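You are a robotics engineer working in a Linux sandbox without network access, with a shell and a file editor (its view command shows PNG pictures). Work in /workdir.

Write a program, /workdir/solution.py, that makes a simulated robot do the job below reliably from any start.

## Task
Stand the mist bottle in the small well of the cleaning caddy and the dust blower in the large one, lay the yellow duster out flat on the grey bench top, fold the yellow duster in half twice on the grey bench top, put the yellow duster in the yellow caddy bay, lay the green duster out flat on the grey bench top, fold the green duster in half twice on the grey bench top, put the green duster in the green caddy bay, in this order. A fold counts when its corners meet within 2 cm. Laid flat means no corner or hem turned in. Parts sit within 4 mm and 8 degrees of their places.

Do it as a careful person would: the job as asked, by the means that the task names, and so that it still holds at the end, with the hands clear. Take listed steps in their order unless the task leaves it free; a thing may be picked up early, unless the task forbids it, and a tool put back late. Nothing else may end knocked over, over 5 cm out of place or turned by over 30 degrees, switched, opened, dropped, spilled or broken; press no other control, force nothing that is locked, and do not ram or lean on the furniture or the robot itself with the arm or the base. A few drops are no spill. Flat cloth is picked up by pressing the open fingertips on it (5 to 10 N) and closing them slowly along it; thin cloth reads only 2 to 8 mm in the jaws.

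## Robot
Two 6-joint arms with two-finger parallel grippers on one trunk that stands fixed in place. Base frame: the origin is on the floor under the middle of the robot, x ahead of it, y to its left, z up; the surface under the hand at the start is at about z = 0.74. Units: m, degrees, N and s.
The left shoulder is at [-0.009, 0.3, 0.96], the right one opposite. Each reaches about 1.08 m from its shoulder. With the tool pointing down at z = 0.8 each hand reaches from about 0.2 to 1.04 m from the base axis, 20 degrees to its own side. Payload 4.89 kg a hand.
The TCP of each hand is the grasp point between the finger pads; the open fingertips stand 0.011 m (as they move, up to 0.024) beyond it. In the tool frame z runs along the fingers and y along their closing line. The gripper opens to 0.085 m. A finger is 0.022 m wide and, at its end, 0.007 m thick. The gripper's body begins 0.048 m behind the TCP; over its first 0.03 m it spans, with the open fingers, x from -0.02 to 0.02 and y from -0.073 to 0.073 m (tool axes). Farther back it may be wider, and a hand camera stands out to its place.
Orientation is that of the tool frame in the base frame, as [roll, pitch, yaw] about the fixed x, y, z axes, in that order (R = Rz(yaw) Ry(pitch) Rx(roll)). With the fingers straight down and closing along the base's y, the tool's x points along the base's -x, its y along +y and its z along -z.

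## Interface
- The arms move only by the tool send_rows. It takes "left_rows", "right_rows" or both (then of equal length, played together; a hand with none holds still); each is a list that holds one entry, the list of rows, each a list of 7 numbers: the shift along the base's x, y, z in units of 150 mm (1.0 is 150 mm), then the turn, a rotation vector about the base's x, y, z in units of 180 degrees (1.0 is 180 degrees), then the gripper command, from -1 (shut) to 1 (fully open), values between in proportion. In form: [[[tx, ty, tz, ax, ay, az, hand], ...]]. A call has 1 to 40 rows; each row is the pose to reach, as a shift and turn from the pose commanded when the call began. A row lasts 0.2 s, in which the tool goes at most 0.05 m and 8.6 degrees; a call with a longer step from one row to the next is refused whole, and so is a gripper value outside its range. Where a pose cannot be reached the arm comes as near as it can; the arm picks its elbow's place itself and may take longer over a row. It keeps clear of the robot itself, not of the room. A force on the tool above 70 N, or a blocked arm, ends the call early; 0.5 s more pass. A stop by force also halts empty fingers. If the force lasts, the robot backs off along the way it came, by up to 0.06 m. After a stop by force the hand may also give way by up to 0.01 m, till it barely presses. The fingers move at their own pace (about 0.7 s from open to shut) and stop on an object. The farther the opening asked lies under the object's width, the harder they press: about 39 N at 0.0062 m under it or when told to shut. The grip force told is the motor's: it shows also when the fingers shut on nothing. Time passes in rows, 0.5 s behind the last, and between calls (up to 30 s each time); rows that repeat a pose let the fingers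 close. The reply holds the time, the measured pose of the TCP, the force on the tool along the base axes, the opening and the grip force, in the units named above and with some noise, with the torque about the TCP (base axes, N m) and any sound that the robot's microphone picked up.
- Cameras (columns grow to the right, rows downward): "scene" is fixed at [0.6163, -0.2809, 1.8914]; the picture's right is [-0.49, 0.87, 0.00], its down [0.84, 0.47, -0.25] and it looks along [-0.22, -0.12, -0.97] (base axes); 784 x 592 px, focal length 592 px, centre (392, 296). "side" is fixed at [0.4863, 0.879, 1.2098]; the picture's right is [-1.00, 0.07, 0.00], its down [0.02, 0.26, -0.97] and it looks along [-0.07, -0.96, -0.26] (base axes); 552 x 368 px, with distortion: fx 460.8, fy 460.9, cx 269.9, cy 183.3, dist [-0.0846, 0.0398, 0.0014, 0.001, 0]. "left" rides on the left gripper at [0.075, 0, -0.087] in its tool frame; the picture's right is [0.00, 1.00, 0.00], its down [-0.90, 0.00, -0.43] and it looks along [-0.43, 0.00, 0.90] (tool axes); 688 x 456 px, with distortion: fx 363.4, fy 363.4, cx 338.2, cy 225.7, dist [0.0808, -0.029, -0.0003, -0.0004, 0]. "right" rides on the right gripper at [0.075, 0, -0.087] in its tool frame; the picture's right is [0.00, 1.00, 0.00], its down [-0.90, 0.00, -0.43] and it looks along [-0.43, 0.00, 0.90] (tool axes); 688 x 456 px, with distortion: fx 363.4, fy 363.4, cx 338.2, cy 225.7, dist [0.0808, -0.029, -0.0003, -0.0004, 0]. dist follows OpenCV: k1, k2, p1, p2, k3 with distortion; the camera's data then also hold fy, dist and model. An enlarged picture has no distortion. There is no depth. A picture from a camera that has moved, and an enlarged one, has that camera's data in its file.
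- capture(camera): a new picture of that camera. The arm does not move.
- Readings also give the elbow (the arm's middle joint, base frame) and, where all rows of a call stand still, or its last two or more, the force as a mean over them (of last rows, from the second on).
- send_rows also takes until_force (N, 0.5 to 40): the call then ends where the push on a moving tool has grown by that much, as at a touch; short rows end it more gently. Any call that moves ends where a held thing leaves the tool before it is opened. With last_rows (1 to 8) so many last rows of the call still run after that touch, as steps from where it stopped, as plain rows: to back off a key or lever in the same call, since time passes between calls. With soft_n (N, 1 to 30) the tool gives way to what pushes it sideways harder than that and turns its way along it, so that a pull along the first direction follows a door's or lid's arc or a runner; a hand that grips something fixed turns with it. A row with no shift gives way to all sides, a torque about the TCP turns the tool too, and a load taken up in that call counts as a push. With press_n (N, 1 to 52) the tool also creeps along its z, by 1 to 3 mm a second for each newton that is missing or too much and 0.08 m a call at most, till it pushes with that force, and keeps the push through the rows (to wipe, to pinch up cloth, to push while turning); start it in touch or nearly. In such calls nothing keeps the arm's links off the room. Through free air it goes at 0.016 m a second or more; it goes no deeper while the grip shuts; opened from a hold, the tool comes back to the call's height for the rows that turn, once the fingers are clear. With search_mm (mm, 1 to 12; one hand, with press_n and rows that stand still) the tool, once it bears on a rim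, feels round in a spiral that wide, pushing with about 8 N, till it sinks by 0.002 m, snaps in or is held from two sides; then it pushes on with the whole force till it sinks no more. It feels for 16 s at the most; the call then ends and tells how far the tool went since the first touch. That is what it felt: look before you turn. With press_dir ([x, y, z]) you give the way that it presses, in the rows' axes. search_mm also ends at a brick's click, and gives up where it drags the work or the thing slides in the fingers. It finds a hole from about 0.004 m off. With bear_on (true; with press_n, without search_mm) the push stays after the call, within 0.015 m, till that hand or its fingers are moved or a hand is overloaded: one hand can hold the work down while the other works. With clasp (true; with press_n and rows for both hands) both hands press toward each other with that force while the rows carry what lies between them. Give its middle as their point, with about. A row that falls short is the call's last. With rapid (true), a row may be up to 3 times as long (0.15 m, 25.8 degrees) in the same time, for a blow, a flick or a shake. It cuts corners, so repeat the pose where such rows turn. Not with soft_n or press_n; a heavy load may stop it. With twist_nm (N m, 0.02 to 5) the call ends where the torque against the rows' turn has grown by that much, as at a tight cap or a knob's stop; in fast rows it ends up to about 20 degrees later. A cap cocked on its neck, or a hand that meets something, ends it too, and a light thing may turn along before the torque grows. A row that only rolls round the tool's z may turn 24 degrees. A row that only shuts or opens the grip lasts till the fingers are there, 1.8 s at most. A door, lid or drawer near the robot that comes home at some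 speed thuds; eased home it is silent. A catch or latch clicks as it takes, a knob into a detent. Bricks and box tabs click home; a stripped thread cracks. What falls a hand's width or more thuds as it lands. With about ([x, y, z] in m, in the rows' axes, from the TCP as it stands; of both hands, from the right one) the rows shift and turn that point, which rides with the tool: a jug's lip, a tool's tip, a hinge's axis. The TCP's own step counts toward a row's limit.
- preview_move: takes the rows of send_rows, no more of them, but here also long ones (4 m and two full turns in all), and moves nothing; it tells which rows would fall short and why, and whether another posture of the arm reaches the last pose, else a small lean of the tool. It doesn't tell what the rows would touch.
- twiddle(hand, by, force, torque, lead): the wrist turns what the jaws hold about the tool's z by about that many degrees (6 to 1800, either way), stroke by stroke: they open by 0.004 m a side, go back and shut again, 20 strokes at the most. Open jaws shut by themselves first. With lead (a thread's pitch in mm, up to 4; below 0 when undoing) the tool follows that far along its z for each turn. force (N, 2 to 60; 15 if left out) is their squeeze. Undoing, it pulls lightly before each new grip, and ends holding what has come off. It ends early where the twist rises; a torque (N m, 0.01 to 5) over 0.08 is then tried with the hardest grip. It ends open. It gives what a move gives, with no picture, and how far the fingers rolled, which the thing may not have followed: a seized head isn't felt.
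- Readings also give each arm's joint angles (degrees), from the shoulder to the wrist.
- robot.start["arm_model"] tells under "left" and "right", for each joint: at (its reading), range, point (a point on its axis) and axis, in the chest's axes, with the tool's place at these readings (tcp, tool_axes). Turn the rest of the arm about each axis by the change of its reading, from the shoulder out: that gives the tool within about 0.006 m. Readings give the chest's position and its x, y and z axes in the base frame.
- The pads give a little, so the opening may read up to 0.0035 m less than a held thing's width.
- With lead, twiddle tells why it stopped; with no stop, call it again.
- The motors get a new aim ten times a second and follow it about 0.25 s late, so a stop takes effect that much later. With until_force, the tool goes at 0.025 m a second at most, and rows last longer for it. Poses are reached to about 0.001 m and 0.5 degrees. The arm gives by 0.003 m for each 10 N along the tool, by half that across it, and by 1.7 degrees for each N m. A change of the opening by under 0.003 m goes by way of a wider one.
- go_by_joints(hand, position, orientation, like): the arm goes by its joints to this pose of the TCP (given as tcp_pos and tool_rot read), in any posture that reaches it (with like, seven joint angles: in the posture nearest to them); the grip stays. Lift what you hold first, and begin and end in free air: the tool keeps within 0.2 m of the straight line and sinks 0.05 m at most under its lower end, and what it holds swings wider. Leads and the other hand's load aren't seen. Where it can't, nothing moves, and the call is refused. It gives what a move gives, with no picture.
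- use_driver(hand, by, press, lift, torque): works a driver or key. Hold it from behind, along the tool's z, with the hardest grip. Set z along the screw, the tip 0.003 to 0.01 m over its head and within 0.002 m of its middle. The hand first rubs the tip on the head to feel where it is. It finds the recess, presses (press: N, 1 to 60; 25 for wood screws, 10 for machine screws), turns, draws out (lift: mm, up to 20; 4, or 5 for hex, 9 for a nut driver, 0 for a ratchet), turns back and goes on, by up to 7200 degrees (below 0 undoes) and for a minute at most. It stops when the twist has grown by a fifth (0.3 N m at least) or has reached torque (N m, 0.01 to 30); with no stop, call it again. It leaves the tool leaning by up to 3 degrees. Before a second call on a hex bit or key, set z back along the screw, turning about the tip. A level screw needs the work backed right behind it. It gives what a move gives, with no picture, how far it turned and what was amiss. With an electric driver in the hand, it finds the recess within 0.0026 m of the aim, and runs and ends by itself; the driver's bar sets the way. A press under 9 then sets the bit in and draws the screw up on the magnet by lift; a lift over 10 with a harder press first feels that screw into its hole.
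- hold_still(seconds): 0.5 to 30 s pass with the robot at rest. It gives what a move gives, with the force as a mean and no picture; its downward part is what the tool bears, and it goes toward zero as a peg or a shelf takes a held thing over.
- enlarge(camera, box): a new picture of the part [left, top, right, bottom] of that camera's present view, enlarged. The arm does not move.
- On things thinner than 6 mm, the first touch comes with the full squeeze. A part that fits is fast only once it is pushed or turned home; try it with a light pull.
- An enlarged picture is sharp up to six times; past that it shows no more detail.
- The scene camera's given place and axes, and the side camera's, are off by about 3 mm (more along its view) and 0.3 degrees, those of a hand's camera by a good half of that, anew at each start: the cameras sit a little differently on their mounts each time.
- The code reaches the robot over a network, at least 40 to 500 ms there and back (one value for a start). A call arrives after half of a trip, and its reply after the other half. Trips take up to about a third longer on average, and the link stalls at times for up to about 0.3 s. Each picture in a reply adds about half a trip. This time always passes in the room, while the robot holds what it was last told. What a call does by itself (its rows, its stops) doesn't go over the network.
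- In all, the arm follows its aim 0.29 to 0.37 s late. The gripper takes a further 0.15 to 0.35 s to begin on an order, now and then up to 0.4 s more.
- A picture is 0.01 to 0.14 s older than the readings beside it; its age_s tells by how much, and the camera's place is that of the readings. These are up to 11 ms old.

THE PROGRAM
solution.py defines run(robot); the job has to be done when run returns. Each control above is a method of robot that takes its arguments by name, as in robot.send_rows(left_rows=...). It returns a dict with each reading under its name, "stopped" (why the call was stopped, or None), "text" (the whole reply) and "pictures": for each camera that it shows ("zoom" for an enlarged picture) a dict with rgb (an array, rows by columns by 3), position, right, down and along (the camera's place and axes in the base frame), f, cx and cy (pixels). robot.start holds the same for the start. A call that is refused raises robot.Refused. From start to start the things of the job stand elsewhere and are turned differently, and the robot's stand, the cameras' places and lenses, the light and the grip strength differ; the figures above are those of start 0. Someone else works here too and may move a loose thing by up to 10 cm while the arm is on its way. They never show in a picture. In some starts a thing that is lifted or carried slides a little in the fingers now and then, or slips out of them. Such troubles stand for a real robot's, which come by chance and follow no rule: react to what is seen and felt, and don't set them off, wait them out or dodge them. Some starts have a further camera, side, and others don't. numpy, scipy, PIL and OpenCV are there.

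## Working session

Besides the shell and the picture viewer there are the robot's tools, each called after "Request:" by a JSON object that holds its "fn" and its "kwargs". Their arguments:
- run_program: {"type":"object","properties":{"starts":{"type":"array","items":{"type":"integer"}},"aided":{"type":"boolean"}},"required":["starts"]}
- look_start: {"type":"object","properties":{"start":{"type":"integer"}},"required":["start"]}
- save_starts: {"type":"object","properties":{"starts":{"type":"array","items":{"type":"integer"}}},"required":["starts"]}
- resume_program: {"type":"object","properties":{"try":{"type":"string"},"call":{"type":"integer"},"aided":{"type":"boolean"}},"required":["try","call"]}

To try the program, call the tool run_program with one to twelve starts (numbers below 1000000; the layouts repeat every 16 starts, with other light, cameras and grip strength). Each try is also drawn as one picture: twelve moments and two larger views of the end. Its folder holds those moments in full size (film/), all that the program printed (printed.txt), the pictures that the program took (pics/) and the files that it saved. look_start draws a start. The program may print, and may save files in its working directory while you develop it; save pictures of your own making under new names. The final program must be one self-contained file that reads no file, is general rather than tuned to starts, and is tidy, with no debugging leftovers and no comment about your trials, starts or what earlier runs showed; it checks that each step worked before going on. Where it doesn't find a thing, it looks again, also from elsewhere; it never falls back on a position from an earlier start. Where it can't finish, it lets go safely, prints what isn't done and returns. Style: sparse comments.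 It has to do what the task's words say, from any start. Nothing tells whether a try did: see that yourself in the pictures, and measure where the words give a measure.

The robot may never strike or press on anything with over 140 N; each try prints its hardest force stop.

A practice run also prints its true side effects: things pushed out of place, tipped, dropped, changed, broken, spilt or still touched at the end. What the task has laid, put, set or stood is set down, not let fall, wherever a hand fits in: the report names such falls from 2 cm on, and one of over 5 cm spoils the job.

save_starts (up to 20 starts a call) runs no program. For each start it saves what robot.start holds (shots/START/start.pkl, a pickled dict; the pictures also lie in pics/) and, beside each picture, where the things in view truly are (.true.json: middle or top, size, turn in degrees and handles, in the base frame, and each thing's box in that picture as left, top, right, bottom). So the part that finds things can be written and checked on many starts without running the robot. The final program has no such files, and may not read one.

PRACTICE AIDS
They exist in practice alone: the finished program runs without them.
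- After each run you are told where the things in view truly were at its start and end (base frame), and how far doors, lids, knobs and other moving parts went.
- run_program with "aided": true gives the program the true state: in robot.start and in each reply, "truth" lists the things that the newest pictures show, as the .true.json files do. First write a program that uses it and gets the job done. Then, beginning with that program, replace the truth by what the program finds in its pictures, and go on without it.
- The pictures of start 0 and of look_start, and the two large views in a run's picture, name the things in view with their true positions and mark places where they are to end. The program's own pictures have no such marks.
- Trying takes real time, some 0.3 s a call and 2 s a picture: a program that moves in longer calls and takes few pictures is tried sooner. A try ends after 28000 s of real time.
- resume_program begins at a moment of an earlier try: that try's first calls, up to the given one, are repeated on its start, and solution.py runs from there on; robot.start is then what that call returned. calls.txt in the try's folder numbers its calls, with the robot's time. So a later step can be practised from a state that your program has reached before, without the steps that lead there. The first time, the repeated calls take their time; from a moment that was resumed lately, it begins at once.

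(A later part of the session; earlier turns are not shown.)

```bash
cd /workdir; python3 dev/story.py 029 320 | cut -c1-1500; grep -n "INBAY" -A42 runs/029_start320/log.txt | grep -vE "option|caddy|tub" | cut -c1-200 | sed -n '1,48p'; cat runs/0{17,18,19,20,22,23,24,25,28,29,30}_start*/log.txt | grep -c " pinched "; grep -n "def find_heap" -A16 dev/sight.py
```

```text
320 [639|2695|c281] STEPyellow [01:0.20] T [02:0.44] 17- [03:0.66] 20- [04:0.96] d [05:0.98] tilt30 FOLD1 [06:0.51 g6] tilt10 FOLD2(0.042,0.026,14) C2.9/2.8 [07:0.25 g13] STOW [08:0.24] BAY11/0 [09:0.25] T M(the duster is out of) TIGHT [11:0.44] T M(the duster is out of) M(the duster is out of) M(the duster is out of) TIGHT [13:0.46] T M(the duster is out of) M(the duster is out of) M(the duster is out of) TIGHT [15:0.43] T M(the duster is out of) M(the duster is out of) M(the duster is out of) TIGHT [17:0.44] T M(the duster is out of) CRASH
82:[266|717|c115] INBAY 0.01135 0 [-0.015,0.004]
85-[277|738|c123] stock wall 1.038 basket 0.7549 [0.508,0.33,0.74] mid 0 {yellow:[0.569,-0.187,0.74] green:[0.687,-0.773,0.74]} {mist bottle:(([0.442,-0.121,0.747] [-0.004,-0.002,1.])) dust blower:(([
86-[291|748|c127] look L09 right area 0.2461 sides [0.146,0.134,0.143,0.154] top 0.034 wavy 0.008809 blunt [0.006,0.002,0.002,0.003] keen [62.,48.,50.,66.] gaps 1 0.01095
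87-[304|759|c132] pressed left [0.6133, -0.2298, 0.7714] [179.9, 0.1, -179.8] F[-0.54, 0.09, 5.37] w=0.0379 ff=0.3
88-[306|770|c133] closed left [0.6133, -0.229, 0.7753] [-179.9, 0.3, -180.0] F[-1.2, 0.0, 3.5] w=0.0064 ff=33.2
89-[306|770|c133] pinched left [0.6133, -0.229, 0.7753] [-179.9, 0.3, -180.0] F[-1.2, 0.0, 3.5] w=0.0064 ff=33.2
90-[310|800|c134] lifted left [0.6081, -0.2212, 1.2312] [-163.1, 13.8, -177.8] F[-0.25, 0.39, -0.11] w=0.006 ff=31.1
91-[310|800|c134] trail left -1
92-[327|905|c140] MISHAP the duster is out of sight left [0.56, 0.4407, 0.9934] [180.0, 0.1, -180.0] F[-0.12, -0.12, -0.23] w=0.0826 ff=0.0 right [0.7323, 0.0538, 1.1355] [176.3, 4.9, 179.9] F[-0.31, 
95-[335|978|c147] stock wall 1.038 basket 0.6178 [0.508,0.33,0.74] mid 0 {yellow:[0.361,0.125,0.74] green:[0.694,-0.787,0.74]} {mist bottle:() dust blower:(([0.59,-0.363,0.745] [-0.003,0.005,1.]) ([0.
96-[335|978|c147] TIGHT (-0.02053 38 [0.311,0.18,1.135] [0.56,-0.44,1.])
97-[346|1003|c151] look L11 left area 0.441 sides [0.142,0.198,0.269,0.2] top 0.0975 wavy 0.03126 blunt [0.004,0.024,0.02,0.005] keen [7.,19.,56.,0.] gaps 1 1
98-[356|1032|c156] pressed left [0.4692, 0.019, 0.7826] [-179.7, -0.3, -179.9] F[-0.03, -0.19, -0.06] w=0.045 ff=0.0
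99-[361|1047|c157] closed left [0.4701, 0.019, 0.7675] [-179.6, 0.1, -179.9] F[1.7, -0.6, 6.0] w=0.0037 ff=10.4
100-[363|1054|c158] pinched left [0.4703, 0.0189, 0.768] [-179.5, 0.1, -179.9] F[-0.05, -0.06, 2.52] w=0.003 ff=39.3
101-[367|1070|c159] lifted left [0.4678, 0.0212, 1.2295] [179.8, -0.1, -179.9] F[-0.43, 0.19, 0.29] w=0.003 ff=40.0
102-[367|1070|c159] trail left -1
103-[382|1145|c165] MISHAP the duster is out of sight left [0.5615, 0.4402, 0.9989] [-179.7, 0.1, 179.9] F[-0.32, -0.16, -0.28] w=0.0855 ff=0.0 right [0.73, 0.0555, 1.1336] [176.4, 4.8, 180.0] F[-0.42
106-[390|1219|c172] stock wall 1.038 basket 0.6223 [0.508,0.328,0.74] mid -0.0009857 {yellow:None green:[0.694,-0.787,0.74]} {mist bottle:() dust blower:(([0.589,-0.362,0.746] [-0.007,-0.002,1.]) ([0.
107-[390|1219|c172] MISHAP the duster is out of sight left [0.347, 0.03, 1.2] [179.8, 0.0, 179.9] F[0.17, -1.0, -0.16] w=0.0855 ff=0.1 right [0.3455, -0.5798, 1.1992] [179.9, -0.1, 179.5] F[-0.04, -1.
110-[403|1265|c179] stock wall 1.038 basket 0.7034 [0.508,0.33,0.74] mid 0 {yellow:None green:[0.686,-0.774,0.74]} {mist bottle:(([0.44,-0.122,0.747] [0.008,0.007,1.])) dust blower:(([0.59,-0.361,0.74
111-[403|1265|c179] MISHAP the duster is out of sight left [0.3686, 0.1022, 1.2012] [-179.8, -0.2, 179.9] F[-0.02, -1.07, -0.05] w=0.0855 ff=0.1 right [0.3693, -0.5106, 1.1996] [179.8, -0.1, -180.0] F
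114-[418|1315|c186] stock wall 1.038 basket 0.6474 [0.508,0.33,0.74] mid 0 {yellow:[0.343,0.135,0.74] green:[0.694,-0.787,0.74]} {mist bottle:() dust blower:(([0.591,-0.363,0.744] [-0.015,0.003,1.]) (
115-[418|1315|c186] TIGHT (-0.03262 38 [0.3,0.19,1.135] [0.56,-0.44,1.])
116-[430|1352|c190] look L13 left area 0.4591 sides [0.231,0.167,0.268,0.15] top 0.098 wavy 0.03584 blunt [0.001,0.01,0.002,0.025] keen [0.,33.,16.,80.] gaps 1 1
117-[441|1386|c195] pressed left [0.4714, 0.0197, 0.7934] [180.0, 0.0, -169.6] F[0.01, -0.12, 0.42] w=0.0447 ff=0.0
118-[449|1420|c196] closed left [0.4717, 0.0206, 0.77] [-179.9, -0.1, -169.6] F[0.8, -0.1, 7.3] w=0.0044 ff=39.9
119-[449|1420|c196] pinched left [0.4717, 0.0206, 0.77] [-179.9, -0.1, -169.6] F[0.8, -0.1, 7.3] w=0.0044 ff=39.9
120-[453|1445|c197] lifted left [0.4705, 0.0191, 1.2301] [-180.0, -0.2, -169.6] F[-0.48, 0.53, 0.36] w=0.0042 ff=39.9
121-[453|1445|c197] trail left -1
122-[470|1555|c203] MISHAP the duster is out of sight left [0.5612, 0.4437, 0.9954] [-179.8, -0.1, -180.0] F[-0.05, -0.18, -0.48] w=0.0831 ff=0.1 right [0.729, 0.0553, 1.1328] [176.4, 5.1, 179.6] F[-0
2810
233:def find_heap(pictures, colour, basket):
234-    """The middle of the largest patch of a duster's colour outside the basket, or None."""
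235-    mask = overhead(pictures, TOP + 0.015, functools.partial(coloured, colour=colour)) > 0.4
236-    points = BENCH.points(TOP)
237-    if basket is not None:
238-        mask &= np.linalg.norm(points - basket, axis=2) > BASKET[0] / 2
239-    mask = largest(cv2.morphologyEx(mask.astype(np.uint8), cv2.MORPH_OPEN, disc(0.018 / BENCH.res)))
240-    return points[mask].mean(0).astype(float) if mask.sum() * BENCH.res ** 2 > 0.003 else None
241-
242-
243-def find_walls(pictures):
244-    """The response, and how far ahead and to the right the dark lines at the walls' feet run."""
245-    dark, points = overhead(pictures, TOP, functools.partial(ridges, sign=-1, width=5)), BENCH.points(TOP)
246-    x, y = points[:, 0, 0], points[0, :, 1]
247-    ahead = np.percentile(dark[:, np.abs(y + 0.2) < 0.45], 35, axis=1) * (x > 0.85)
248-    wall = x[ahead >= 0.6 * ahead.max()].min()
249-    beside = np.percentile(dark[(x > 0.4) & (x < wall)], 65, axis=0) * (y < -0.6)
```

```bash
cd /workdir; ls; ls dev; wc -l dev/*.py; cat dev/cloth.py
```

```text
dev
pics
runs
shots
solution.py
start0
__pycache__
base.py
cloth.py
cloth_015.py
cloth_018.py
cloth_020.py
cloth_024.py
cloth_025.py
cloth_028.py
cloth_029.py
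cloth_old.py
corn.py
corner_t.py
counter
data
dbg.py
exp025.txt
fake.py
hands.py
hands_023.py
job.py
lib.py
lib_015.py
lib_018.py
lib_020.py
lib_022.py
lib_023.py
mkset.py
montage.py
ol_t.py
pick.py
plan_t.py
pol_t.py
seat.py
seat_023.py
seq.py
sharp_t.py
show.py
sight.py
sight_022.py
sight_023.py
stereo_t.py
story.py
top.py
   281 dev/base.py
   682 dev/cloth.py
   540 dev/cloth_015.py
   626 dev/cloth_018.py
   672 dev/cloth_020.py
   679 dev/cloth_024.py
   726 dev/cloth_025.py
   691 dev/cloth_028.py
   699 dev/cloth_029.py
   370 dev/cloth_old.py
    15 dev/corn.py
    46 dev/corner_t.py
    83 dev/dbg.py
    70 dev/fake.py
   180 dev/hands.py
   172 dev/hands_023.py
    34 dev/job.py
   471 dev/lib.py
   392 dev/lib_015.py
   401 dev/lib_018.py
   408 dev/lib_020.py
   448 dev/lib_022.py
   460 dev/lib_023.py
    33 dev/mkset.py
    17 dev/montage.py
    13 dev/ol_t.py
    13 dev/pick.py
    12 dev/plan_t.py
    17 dev/pol_t.py
   243 dev/seat.py
   205 dev/seat_023.py
    21 dev/seq.py
    14 dev/sharp_t.py
    12 dev/show.py
   251 dev/sight.py
   237 dev/sight_022.py
   249 dev/sight_023.py
     6 dev/stereo_t.py
    30 dev/story.py
    14 dev/top.py
 10533 total
from hands import *  #D
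SIZE = 0.29
KEEN = 53
SPINE = way(190)
LIGHT = (0.038, 3)
P = dict(opening=0.042, inset=0.026, bias=0.003, force=14, limit=1e9, gap=0.02, stow=(0.065, 0.02))  #D

Spot = namedtuple('Spot', 'middle inner cost shift upright', defaults=(0.0, 1, 1))
Stance = namedtuple('Stance', 'cost middle inner shift yaw lean R balls')


def quadrilateral(xy):
    """The four outermost points, anticlockwise from the far left."""
    hull = cv2.convexHull(xy[:, :2].astype(np.float32))[:, 0].astype(float)
    pick = [int(np.argmax(hull @ way(45 + 90 * k)[:2])) for k in range(4)]
    for k in list(range(4)) * 3:
        d = hull[pick[(k + 1) % 4]] - hull[pick[k - 1]]
        pick[k] = int(np.argmax(hull @ vec(d[1], -d[0])))
    return np.c_[hull[pick], np.zeros(4)]


def squared(xy):
    """Where the lines along the four sides of an outline meet, anticlockwise from the far left."""
    quad, lines = quadrilateral(xy), []
    for a, b in zip(quad, np.roll(quad, -1, 0)):
        u = unit(b - a)
        s, off = (xy - a) @ u / max(norm(b - a), 1e-6), (xy - a) @ cross(UP, u)
        side = xy[(np.abs(s - 0.5) < 0.38) & (np.abs(off) < 0.035), :2].astype(np.float32)
        if len(side) < 10:
            return quad
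        dx, dy, x, y = cv2.fitLine(side, cv2.DIST_L1, 0, 1e-5, 1e-3).ravel()
        lines.append(cross(vec(x, y, 1), vec(x + dx, y + dy, 1)))
    meet = np.array([cross(lines[k - 1], lines[k]) for k in range(4)])
    meet = meet * XY / np.where(np.abs(meet[:, 2:]) > 1e-6, meet[:, 2:], 1e-6)
    return np.where(np.linalg.norm(meet - quad, axis=1, keepdims=True) < 0.05, meet, quad)


class Duster(Outline):
    def __init__(self, relief):
        super().__init__(relief)
        self.share = cv2.contourArea(self.xy[:, :2].astype(np.float32)) / SIZE ** 2
        self.middle = (self.xy.min(0) + self.xy.max(0)) / 2
        inner = cv2.erode(relief.mask.astype(np.uint8), disc(5)) > 0
        self.top = cv2.medianBlur(np.clip(relief.height * inner * 2000, 0, 255).astype(np.uint8), 25).max() / 2000
        self.corners = {int(i): self.corner(i) for i in self.peaks(35)}
        self.quad = squared(self.xy)
        self.sides = np.linalg.norm(np.roll(self.quad, -1, 0) - self.quad, axis=1)
        self.tips = np.array([self.xy[np.argmin(np.linalg.norm(self.xy - p, axis=1))] for p in self.quad])
        self.blunt = np.linalg.norm(self.tips - self.quad, axis=1)
        self.keen = np.array([self.keenness[np.linalg.norm(self.xy - p, axis=1) < 0.025].max() for p in self.tips])
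        self.turned = self.blunt * (self.keen < KEEN)
        quad = self.quad[:, :2].astype(np.float32)
        self.wavy = max(abs(cv2.pointPolygonTest(quad, tuple(map(float, p[:2])), True)) for p in self.xy)
        spokes = [turn(UP, -90 * k) @ (p - self.quad.mean(0)) for k, p in enumerate(self.quad)]
        self.square = self.quad.mean(0) + [turn(UP, 90 * k) @ unit(sum(spokes)) * SIZE / 2 ** 0.5 for k in range(4)]

    def slack(self, i, j):
        """How much nearer two corners lie than those of a flat duster."""
        return norm(self.square[i] - self.square[j]) - norm(self.tips[i] - self.tips[j])

    def flat(self, leeway):
        return (self.share > 0.955 - 0.025 * leeway and self.sides.min() > SIZE - 0.011 - 0.01 * leeway and self.top < 0.018
                and self.wavy < 0.009 + 0.01 * leeway ** 2 and self.blunt.max() < 0.012 + 0.016 * leeway ** 2
                and self.turned.max() < 0.011 + 0.012 * leeway ** 4)

    def measured(self, spine):
        """How far each point of the rim lies along, and in from, the side that faces this way."""
        k = self.facing(spine)
        along = unit(self.quad[(k + 1) % 4] - self.quad[k])
        return (self.xy - self.quad[k]) @ along, (self.xy - self.quad[k]) @ cross(UP, along)

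    def strip_gap(self):
        """How far apart the corners lie after one fold: what one layer is too long, the other is too short."""
        s, d = self.measured(SPINE)
        ends = [d[s < s.min() + 0.04].max(), d[s > s.max() - 0.04].max()]
        if min(ends) < 0.125 or np.ptp(s) < SIZE - 0.025 or self.share < 0.43 or self.top > 0.03:
            return 1.0
        return float(np.hypot(max(0, 2 * max(ends) + 0.004 - SIZE), max(0, np.ptp(s[d > 0.11]) - SIZE)))

    def stack_gap(self):
        """The same after two folds."""
        s, d = self.measured(way(180))
        if d.max() < 0.12 or self.share < 0.205 or self.top > 0.05:
            return 1.0
        return float(np.hypot(max(0, 2 * d.max() + 0.006 - SIZE), max(0, 1.3 * (np.ptp(s[d > 0.7 * d.max()]) + 0.002 - SIZE / 2))))

    def hems(self, i):
        runs = [self.xy[self.part(i + 3 * s, 14, s)] for s in (1, -1)]
        return runs, [unit(p[-4:].mean(0) - p[:4].mean(0)) for p in runs]

    def corner(self, i):
        """How much a point of the rim looks like a corner of the cloth: square, thin, with straight hems."""
        runs, ways = self.hems(i)
        angle = np.degrees(np.arccos(np.clip(ways[0] @ ways[1], -1, 1)))
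        wobble = max(np.abs((p - p.mean(0)) @ cross(UP, w)).max() for p, w in zip(runs, ways))
        thin = sorted(np.percentile(self.thick[self.part(i, 22, s)], 20) for s in (1, -1))
        return float(ramp(abs(angle - 86), 48, 12) * (0.7 + 0.3 * ramp(wobble, 0.005, 0.002))
                     * (0.2 + 0.45 * ramp(thin[0], 0.012, 0.006) + 0.35 * ramp(thin[1], 0.016, 0.006)))

    def apart(self, i, j):
        return min((i - j) % self.n, (j - i) % self.n) * self.STEP

    def holds(self):
        """Points of the rim worth taking hold of: its corners, and where a hem runs out of sight."""
        found = dict(self.corners)
        thin = ndimage.minimum_filter1d(self.thick < 0.007, 21, mode='wrap')
        for i in np.flatnonzero(thin & ~(np.roll(thin, 1) & np.roll(thin, -1))):
            if all(self.apart(i, j) > 0.05 for j in found):
                found[int(i)] = 0.0
        return found

    def pairs(self, widest):
        """(promise, i, j) for holding up the rim from point i to point j; best are two neighbouring corners."""
        holds, found = self.holds(), []
        for i, j in itertools.permutations(holds, 2):
            part, d = self.part(i, (j - i) % self.n), norm(self.xy[i] - self.xy[j])
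            if not 0.09 < d < widest or len(part) > self.n / 2:
                continue
            between = max([q for k, q in holds.items() if k in part[15:-15]], default=0)
            hem = np.mean(ramp(self.thick[part], 0.011, 0.006)) * ramp(d / len(part) / self.STEP, 0.75, 0.93)
            wide = (min(d, SIZE) - 4 * max(0, d - SIZE - 0.008)) / SIZE
            beyond = max(0, cv2.contourArea(self.xy[part, :2].astype(np.float32), True)) / SIZE ** 2
            sure = 0.7 * holds[i] * holds[j] + 0.2 * (holds[i] + holds[j]) - 0.4 * between - 1.5 * beyond
            found.append((sure + wide * (0.7 + 0.6 * hem), i, j))
        return sorted(found, reverse=True)

    def spots(self, i, opening):
        """Ways to pinch the rim at point i."""
        _, ways = self.hems(i)
        d = unit(cross(UP, ways[0] - ways[1]))
        sharp = float(ramp(ways[0] @ ways[1], -0.9, -0.3))
        found = []
        for angle, deeper in itertools.product((0, -40, 40), (0, 0.018, 0.036) if self.share < 0.7 else (0,)):
            u = turn(UP, angle) @ d
            middle = self.xy[i] + d * (0.016 - 0.007 * (1 - sharp) + deeper) + u * opening / 2
            under = np.array([[middle + u * s + cross(UP, u) * t for s in np.linspace(-0.55, 0.65, 30) * opening]
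                              for t in (-0.006, 0.006)])
            off = 1 - self.relief.covers(under).mean()
            hem = ramp(self.relief.seen(self.relief.lines, self.relief.behind(under)).max(1).min(), 0.025, 0.05)
            found.append(Spot(middle, u, abs(angle) / 100 + 2 * off + 20 * max(0, self.relief.at(under).max() - 0.007)
                              + 20 * deeper + 1.2 * hem * (1 - self.corners.get(i, 0))))
        return sorted(found, key=lambda spot: spot.cost)[:4]

    def run(self, a, b):
        """Points from a to b and the length of cloth up to each."""
        line = np.linspace(a, b, 100)
        line[:, 2] = ndimage.gaussian_filter1d(self.relief.at(line), 1.5)
        return line * XY, np.r_[0, np.cumsum(np.linalg.norm(np.diff(line, axis=0), axis=1))]

    def facing(self, d):
        """The side whose outside looks most nearly along d."""
        return int(np.argmax([cross(unit(self.quad[(k + 1) % 4] - self.quad[k]), UP) @ d for k in range(4)]))

    def halfway(self, k, inset):
        """The middle of side k by length of cloth, this far inside the rim."""
        a, b = self.quad[k % 4], self.quad[(k + 1) % 4]
        along = unit(b - a)
        inward = cross(UP, along)
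        line, s = self.run(a + along * 0.004 + inward * 0.02, b - along * 0.004 + inward * 0.02)
        p = line[np.searchsorted(s, s[-1] / 2)] - inward * 0.02
        rim = self.xy[np.abs((self.xy - p) @ along) < 0.012]
        rim = rim[np.linalg.norm(rim - p, axis=1) < 0.05]
        return p + inward * (inset + (np.median((rim - p) @ inward) if len(rim) else 0))


class Pinching(Lookout):
    """The pinches that work cloth."""

    def stances(self, hand, spots, opening, z):
        """The ways for a hand to stand on any of these spots with both fingertips, cheapest first."""
        found = []
        for p, d, cost, shift, upright in spots:
            for yaw, lean in itertools.product((heading(d) - 90, heading(d) + 90), range(-40, 41, 4 if len(spots) == 1 else 8)):
                R = down(yaw, lean)
                t, end = touching(p, R, opening, z), touching(p + d * shift * opening / 2, R, 0, z)
                (span, roll), (last, _) = stretch(hand, t + UP * 0.03, R), stretch(hand, end, R)
                if max(span, last) > 0.808 or abs(roll) > (168 if len(spots) == 1 else 155):
                    continue
                balls = np.vstack([body(hand, t, R, opening), gripper(end, R)])
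                if self.room.gap(balls) > 0.002:
                    found.append(Stance(cost + upright * abs(lean) / 60 + abs(wrap(yaw)) / (200 if len(spots) > 1 else 1000), p, d, shift, yaw, lean, R, balls))
        return sorted(found, key=lambda s: s.cost)

    def plans(self, spots, opening, z=FELT, either=True):
        """(cost, stance of each hand) for one or two lists of spots, the first the left hand's unless either; cheapest first."""
        found = []
        for hands in itertools.permutations(SIDE, len(spots)) if either else [SIDE]:
            for both in itertools.product(*[self.stances(h, s, opening, z) for h, s in zip(hands, spots)]):
                found.append((sum(s.cost for s in both), dict(zip(hands, both))))
        return (p for p in sorted(found, key=lambda p: p[0]) if len(spots) == 1 or gap(*[s.balls for s in p[1].values()]) > 0.012)

    def above(self, plan, opening, z=FELT):
        goals = {h: self.rest(h) for h in SIDE}
        for h, s in plan.items():
            t = touching(s.middle, s.R, opening, z)
            goals[h] = [(t + UP * 0.04, reaching(h, t + UP * 0.04, s.R, 0.812), jaw(opening)), (t - s.R[:, 2] * 0.005, s.R)]
        return goals

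    def press(self, hands, force, **options):
        for _ in range(4):
            self.a.play({h: [self.a.pose(h)] * 3 for h in hands}, press_n=force, **options)
            if min(self.a.force(h)[2] for h in hands) > (0.7 if force > 8 else 0.4) * force:
                break

    def pinch(self, plan, opening, z=FELT, force=6):
        """Pinch up a pleat; with shift the inner finger stays where it is."""
        a = self.a
        self.travel(self.above(plan, opening, z))
        self.press(plan, force)
        for h in plan: log('pressed', state(a, h))  #D
        closing = np.linspace(0, 1, 2 + int(opening / 0.006))[1:]
        # A row that only shuts the grip waits for the fingers; with a slight shift in each they close in one go.
        waver = 0.0006 * (np.arange(len(closing), 0, -1) % 2 * 2 - 1)
        a.play({h: [(a.pos(h) + s.inner * (opening / 2 * f if s.shift else w), a.rot(h), jaw(opening * (1 - f)))
                    for f, w in zip(closing, waver)] for h, s in plan.items()}, press_n=force)
        for h in plan: log('closed', state(a, h))  #D
        for again in range(3):
            weak = [h for h in plan if a.now[h + '_finger_force'] < 22 or a.width(h) > 0.007 and not again]
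            if weak:
                a.play({h: [(a.pos(h), a.rot(h), g) for g in (jaw(max(0.0032, a.width(h) + 0.0005)), SHUT)] for h in weak})
        for h in plan: log('pinched', state(a, h))  #D
        self.check(plan)

    def unpinch(self, inner, opening, more=0.0):
        """Press the pleat's foot on the bench and draw it out flat with the outer finger."""
        a = self.a
        self.press(inner, 4)
        for h in inner: log('landed', state(a, h))  #D
        a.play({h: [(a.pos(h) - d * (opening / 2 + more) * f - a.rot(h)[:, 2] * (tip(opening * f) - tip(0)), a.rot(h), jaw(opening * f))
                    for f in np.linspace(0, 1, 8)[1:]] for h, d in inner.items()}, press_n=4)
        for h in inner: log('unpinched', state(a, h))  #D

    def holding(self, hand):
        return self.a.grip[hand] == SHUT and self.a.width(hand) > 0.00025

    def check(self, hands, stopped=None):
        if stopped or not all(map(self.holding, hands)):
            raise Mishap(stopped or 'the cloth is not in the fingers')

    def carry(self, *steps, **options):
        self.check(steps[0], self.a.move({h: [s[h] for s in steps] for h in steps[0]}, **options))

    def tips(self, hand):
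        return self.a.pos(hand) + self.a.rot(hand)[:, 2] * tip(0)
< truncated lines 337-524 >
... if neat:
            self.unpinch(inner, opening, 0.006)
        else:
            a.move({h: [(None, None, jaw(0.025))] for h in SIDE})
        return d

    def shake_out(self, v, widest, opening, force):
        """Spread the cloth from two holds no wider apart than given, or else trail it from one; tell the width."""
        choice = self.choose(v, opening, widest)
        if choice:
            self.mark(v, 'spread', choice[0])  #D
            self.pinch(choice[0], opening, force=force)
            return self.spread(*choice, opening)
        holds = v.holds()
        for i in sorted(holds, key=lambda i: -holds[i] - 3 * norm(v.xy[i] - v.middle) - 0.3 * self.chance.random()):
            for _, plan in itertools.islice(self.plans([v.spots(i, opening)], opening), 6):
                (hand, stance), = plan.items()
                if self.route(self.above(plan, opening))[0] > 0:
                    self.mark(v, 'trail', plan)  #D
                    self.pinch(plan, opening, force=force)
                    self.trail(hand, opening, -np.sign(stance.R[:, 1] @ stance.inner))
                    return 0.0
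        raise Mishap('no hold within reach')

    def stroke(self, v, places, slides):
        """Press shut fingertips on two places and slide them; tell whether the arms could."""
        a = self.a
        spots = [[Spot(p, way(heading(u) + x), 0.1 * (x != 0)) for x in (0, 45, -45, 90)] for p, u in zip(places, slides)]
        for _, plan in itertools.islice(self.plans(spots, 0.0), 20):
            above = self.above(plan, 0.0)
            slide = {h: slides[int(norm(s.middle - places[0]) > 1e-6)] for h, s in plan.items()}
            start = {h: (*above[h][-1][:2], SHUT) for h in SIDE}
            if self.clearance({h: [(start[h][0] + slide[h] - UP * 0.005,)] for h in plan}, start) > 0 and self.route(above)[0] > 0:
                self.mark(v, 'stroke', plan)  #D
                self.travel(above)
                self.press(plan, 4, press_dir=[0, 0, -1])
                a.move({h: [(a.pos(h) + slide[h],)] for h in plan}, speed=0.025, press_n=4, press_dir=[0, 0, -1])
                log('drawn', slides, *[state(a, h) for h in plan])  #D
                a.move({h: [(a.pos(h) + UP * 0.025,)] for h in plan})
                return True
        log('cannot draw')  #D
        return False

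    def draw_out(self, v, pair):
        """Slide two corners to where those of a flat duster would lie."""
        ends = np.array([v.tips[k] + unit(v.square.mean(0) - v.square[k]) * (0.016 if v.keen[k] > KEEN else 0.035) for k in pair])
        apart = unit(ends[1] - ends[0])
        slides = v.square[pair,] - v.tips[pair,]
        slides += np.outer((-0.5, 0.5), apart) * (v.slack(*pair) + 0.006) - np.outer(slides @ apart, apart)
        x = (v.tips[pair,] + slides)[:, 0]
        slides[:, 0] += max(0, self.near + 0.02 - x.min()) - max(0, x.max() - self.wall + 0.03)
        return self.stroke(v, ends, slides)

    def smooth(self, v):
        for first in sorted(itertools.combinations(range(4), 2), key=lambda pair: -v.slack(*pair))[:3]:
            if self.draw_out(v, first):
                rest = tuple(k for k in range(4) if k not in first)
                if v.slack(*rest) > 0.012:
                    self.draw_out(v, rest)
                return True
        return False

    def flatten(self, colour, folded, tries=60):
        """Work the duster till it lies flat; give the look that shows it so."""
        rounds, idle, mishaps, best, width, smoothed = 0, 0, 0, 0.0, 0.0, []
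        for _ in range(tries):
            if time.time() - T0 > P['limit']: raise TimeoutError  #D
            try:
                if self.astray:
                    self.fetch(colour, *(LIGHT if folded and not mishaps else (0.045, 7)))
                    folded = False
                v = self.look(colour)
                if v.flat(np.clip(rounds / 16 - 0.1, 0, 1)):
                    return v
                if v.share > 0.8 and v.sides.min() > SIZE - 0.075:
                    rounds, smoothed = rounds + 1, smoothed + [v.share]
                    tucked = v.turned.max() > (0.011 if len(smoothed) > 1 else 0.02 if v.share > 0.93 else 1)
                    if not tucked and len(smoothed) <= 5 and np.sum(np.diff(smoothed) < 0.01) < 2 and self.smooth(v):
                        continue
                diagonal = width > 0.25 and v.share < 0.6
                idle = 0 if v.share > best + 0.05 else idle + (not diagonal or idle == 0)
                smoothed, best = [], max(best, v.share)
                stuck = idle > (1 if v.share < 0.6 else 3) and v.share < 0.8 or folded and v.share < 0.3
                widest = 0.8 * np.ptp(v.xy[:, 1]) if diagonal else 0.315 if v.share > 0.38 else 1.0
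                light = (v.share < 0.3 or v.share < 0.52 and (folded or idle > 0)) and not mishaps
                if light: log('LIGHT')  #D
                if folded and v.share < 0.56:
                    loose = -SPINE if v.share > 0.38 else way(45)
                    v.corners = {i: 1.0 for i in v.corners if (v.xy[i] - v.middle) @ loose > 0.04}
                width, mishaps, folded = self.shake_out(v, 0 if stuck else widest, *(LIGHT if light else (0.05, 6))), 0, False
                if not width:
                    best, idle = 0.0, 0
            except Mishap as e:  #D
                log('MISHAP', e, state(self.a, 'left'), state(self.a, 'right'))  #D
            #F except Mishap:
                self.let_go()
                mishaps += 1
                self.astray |= mishaps % 3 == 0
        return None

    def let_go(self):
        """Set down on the strip whatever cloth the hands still hold."""
        a = self.a
        raised = [h for h in SIDE if self.holding(h) and self.tips(h)[2] > TOP + 0.06]
        if len(raised) == 1:
            a.move(self.route({OTHER[raised[0]]: self.rest(OTHER[raised[0]])})[1])
            try:
                return self.trail(raised[0], 0.04, SIDE[raised[0]])
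            except Mishap:
                pass
        a.move({h: [self.held(h, at(self.tips(h), min(self.tips(h)[2], TOP + 0.03)), a.rot(h)) if self.holding(h) else (),
                    (None, None, max(a.grip[h], jaw(0.03)))] for h in SIDE})

    def laying(self, plan, spin, spine, ahead, length, tilt, drag, z=TOP):
        """The steps that lift a pinched fold, turn it by spin, and lay it down with its spine leading."""
        middle = sum(s.middle for s in plan.values()) / len(plan)
        hung = at(spine - ahead * (length + 0.02 + drag), z + length + 0.03)
        lifted, steps = at(middle - vec(0.015, 0, 0), hung[2]), []
        for p, f, least in ((lifted, 0, 0), (lifted, 0.6, 0), (hung, 1, 0),
                            (at(spine - ahead * (length + 0.01 + 0.4 * drag), z + length - 0.005 - drag / 8), 1, 0.5 * tilt),
                            (at(spine - ahead * 0.025, z + 0.03), 1, tilt), (at(spine, z + 0.012), 1, tilt)):
            spun, ridge = turn(UP, spin * f), turn(UP, spin * (f - 1) + 90) @ ahead
            for angle in np.arange(least, least + 40, 2):
                poses = {h: (p + spun @ (s.middle - middle), turn(ridge, angle) @ spun @ s.R) for h, s in plan.items()}
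                if all(stretch(h, q - R[:, 2] * tip(0), R)[0] < 0.806 for h, (q, R) in poses.items()):
                    break
            print('   ', round(angle), end='') if P.get('show') else 0  #D
            steps.append({h: self.held(h, *pose) for h, pose in poses.items()})
        print() if P.get('show') else 0  #D
        return steps

    def lay(self, plan, course):
        """Lift what is pinched, draw its ridge taut, lay it down and slip the fingers off it."""
        a = self.a
        self.carry(course(plan)[0], speed=0.1)
        if len(plan) == 2:
            apart = unit((self.tips('left') - self.tips('right')) * XY)
            before = norm(self.tips('left') - self.tips('right'))  #D
            a.move({h: [(a.pos(h) + apart * SIDE[h] * 0.012,)] for h in plan}, speed=0.008, until_force=1.5)
            log('tauten', norm(self.tips('left') - self.tips('right')) - before, (a.force('right') - a.force('left')) @ apart / 2)  #D
        steps = course({h: s._replace(middle=self.tips(h) * XY) for h, s in plan.items()})
        for h in plan: log('hung', state(a, h))  #D
        self.carry(*steps[1:3], speed=0.12, hold=2)
        self.carry(*steps[3:], speed=0.1)
        for h in plan: log('laid', state(a, h))  #D
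        a.move({h: [(a.pos(h) + UP * 0.012 * abs(a.rot(h)[2, 1]), None, jaw(0.028))] for h in plan}, speed=0.1)
        a.move({h: [(a.pos(h) - a.rot(h)[:, 2] * 0.04 + UP * 0.01,)] for h in plan}, speed=0.1)

    def folding(self, spots, across, spine, ahead, tilt, drag, opening):
        """How to pinch both ends of a line over the cloth and lay it down as the spine, what lay across now underneath."""
        spin, options = wrap(heading(ahead) - heading(across)), []
        for (cost, plan), less in itertools.product(itertools.islice(self.plans([[s] for s in spots], opening, either=False), 16), (0, 8, 16, 24)):
            options.append((cost + less / 30, plan, functools.partial(
                self.laying, spin=spin, spine=spine, ahead=ahead, length=SIZE / 2 - opening / 2, tilt=tilt - less, drag=drag)))
        for _, plan, course in sorted(options, key=lambda option: option[0]):
            steps = course(plan)
            if (all(abs(stretch(h, *step[h][:2])[1]) < 170 for step in steps for h in plan)
                    and self.clearance({h: [s[h] for s in steps] for h in plan}, steps[0]) > 0
                    and self.route(self.above(plan, opening))[0] > 0):
                log('tilt', course.keywords['tilt'], _, {h: (s.yaw, s.lean) for h, s in plan.items()}, [round(degrees(s[h][1] @ plan[h].R.T)) for h in plan for s in steps[2::3]])  #D
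                return plan, course
            if P.get('why'): print({h: (round(s.yaw), s.lean) for h, s in plan.items()}, [round(stretch(h, *step[h][:2])[1]) for h in plan for step in steps], self.clearance({h: [s[h] for s in steps] for h in plan}, steps[0]), self.why())  #D
        raise Mishap('the fold is out of reach')

    def first_fold(self, v, opening=0.04):
        """Fold the duster into a slightly slanting strip, whose middle both arms can reach."""
        k = v.facing(way(0))
        ends = [v.halfway(k + j, 0.014) for j in (1, 3)]
        across = unit(cross(UP, ends[0] - ends[1]))
        plan, course = self.folding([Spot(p - across * 0.002, across, 0, 0) for p in ends], across,
                                    vec(self.near + 0.05, self.mid, 0), SPINE, 30, 0.07, opening)
        self.mark(v, 'fold', plan); log('FOLD', 1)  #D
        self.pinch(plan, opening, force=9)
        self.lay(plan, course)

    def second_fold(self, v, opening=0.042):
        """Fold the strip across, its spine toward the robot."""
        opening = P['opening']  #D
        k = v.facing(SPINE)
        spine, hems = v.halfway(k, 0.016), v.halfway(k + 2, P['inset'])
        across = cross(unit(spine - hems), UP)
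        spots = [Spot(p - across * P['bias'], across, 0, 0, upright) for p, upright in ((hems, 3), (spine, 1))]
        plan, course = self.folding(spots, across, vec(self.near + 0.06, self.mid, 0), way(180), 26, 0.05, opening)
        self.mark(v, 'fold', plan); log('FOLD', 2, P['opening'], P['inset'], P['force'])  #D
        self.pinch(plan, opening, force=P['force'])
        log('CATCH', self.a.width('left'), self.a.width('right'))  #D
        if P.get('hook') and P['hook'](plan): return  #D
        self.lay(plan, course)

    def stow(self, colour, v, opening=0.065):
        """Take the folded duster by its spine and lay it in its bay."""
        k, z = v.facing(way(180)), FELT + 0.006
        opening, least = P['stow']  #D
        inner, ahead = cross(UP, unit(v.quad[(k + 1) % 4] - v.quad[k])), -self.caddy.R[:, 0]
        course = functools.partial(self.laying, spin=wrap(heading(-ahead) - heading(inner)), spine=self.bay(colour) + ahead * 0.042,
                                   ahead=ahead, length=SIZE / 2 - least - opening / 4, tilt=0, drag=0, z=TOP + 0.01)
        for _, plan in self.plans([[Spot(v.halfway(k, inset), inner, 20 * inset) for inset in (least, least + 0.008)]], opening, z):
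            (hand, _), = plan.items()
            steps = course(plan)
            if (self.clearance({hand: [step[hand] for step in steps]}, {OTHER[hand]: self.rest(OTHER[hand])[0], **steps[0]}) > 0
                    and self.route(self.above(plan, opening, z))[0] > 0):
                self.mark(v, 'stow', plan); log('STOW', P['stow'], {h: (s.yaw, s.lean) for h, s in plan.items()})  #D
                self.pinch(plan, opening, z, force=9)
                self.lay({hand: plan[hand]._replace(middle=self.tips(hand) * XY)}, course)
                self.astray = True
                return
        raise Mishap('no hold within reach')

    def stowed(self, colour, limit):
        """Whether the duster lies folded within its bay."""
        self.watch_caddy()
        middle = self.bay(colour)
        v = self.survey(colour, middle[:2] - 0.13, middle[:2] + 0.13)
        beyond = np.abs((v.relief.grid.points(FLOOR) - middle) @ self.caddy.R).max(2) > BAY[0] / 2
        spilt = (v.relief.patches & beyond).sum() * v.relief.grid.res ** 2
        log('INBAY', v.stack_gap(), spilt, (v.middle - middle)[:2])  #D
        return v.stack_gap() < limit and spilt < 0.0004

    def fold_and_stow(self, colour, v, limit):
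        """Take a flat duster through the steps, each only if the look before it shows the last one done."""
        for step, ready in ((self.first_fold, lambda v: v.flat(1)), (self.second_fold, lambda v: v.strip_gap() < limit),
                            (functools.partial(self.stow, colour), lambda v: v.stack_gap() < limit)):
            for tries_left in (2, 1, 0):
                seen, v = v or self.look(colour), None
                if not ready(seen):
                    log('REDO', seen.strip_gap(), seen.stack_gap())  #D
                    return False
                try:
                    step(seen)
                    break
                except Mishap as e:  #D
                    log('MISHAP', e, state(self.a, 'left'), state(self.a, 'right'))  #D
                #F except Mishap:
                    self.let_go()
                    if not tries_left:
                        return False
        return self.stowed(colour, limit)

    def launder(self, colour, tries=8):
        """Tell whether the duster could be laid flat, folded twice and put in its bay."""
        self.astray = True
        for n in range(tries):
            v = self.flatten(colour, n > 0)
            try:
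                if v and self.fold_and_stow(colour, v, P['gap'] + 0.001 * n):
                    return True
            except Mishap as e:  #D
                log('MISHAP', e, state(self.a, 'left'), state(self.a, 'right'))  #D
            #F except Mishap:
                self.let_go()
        return False
```

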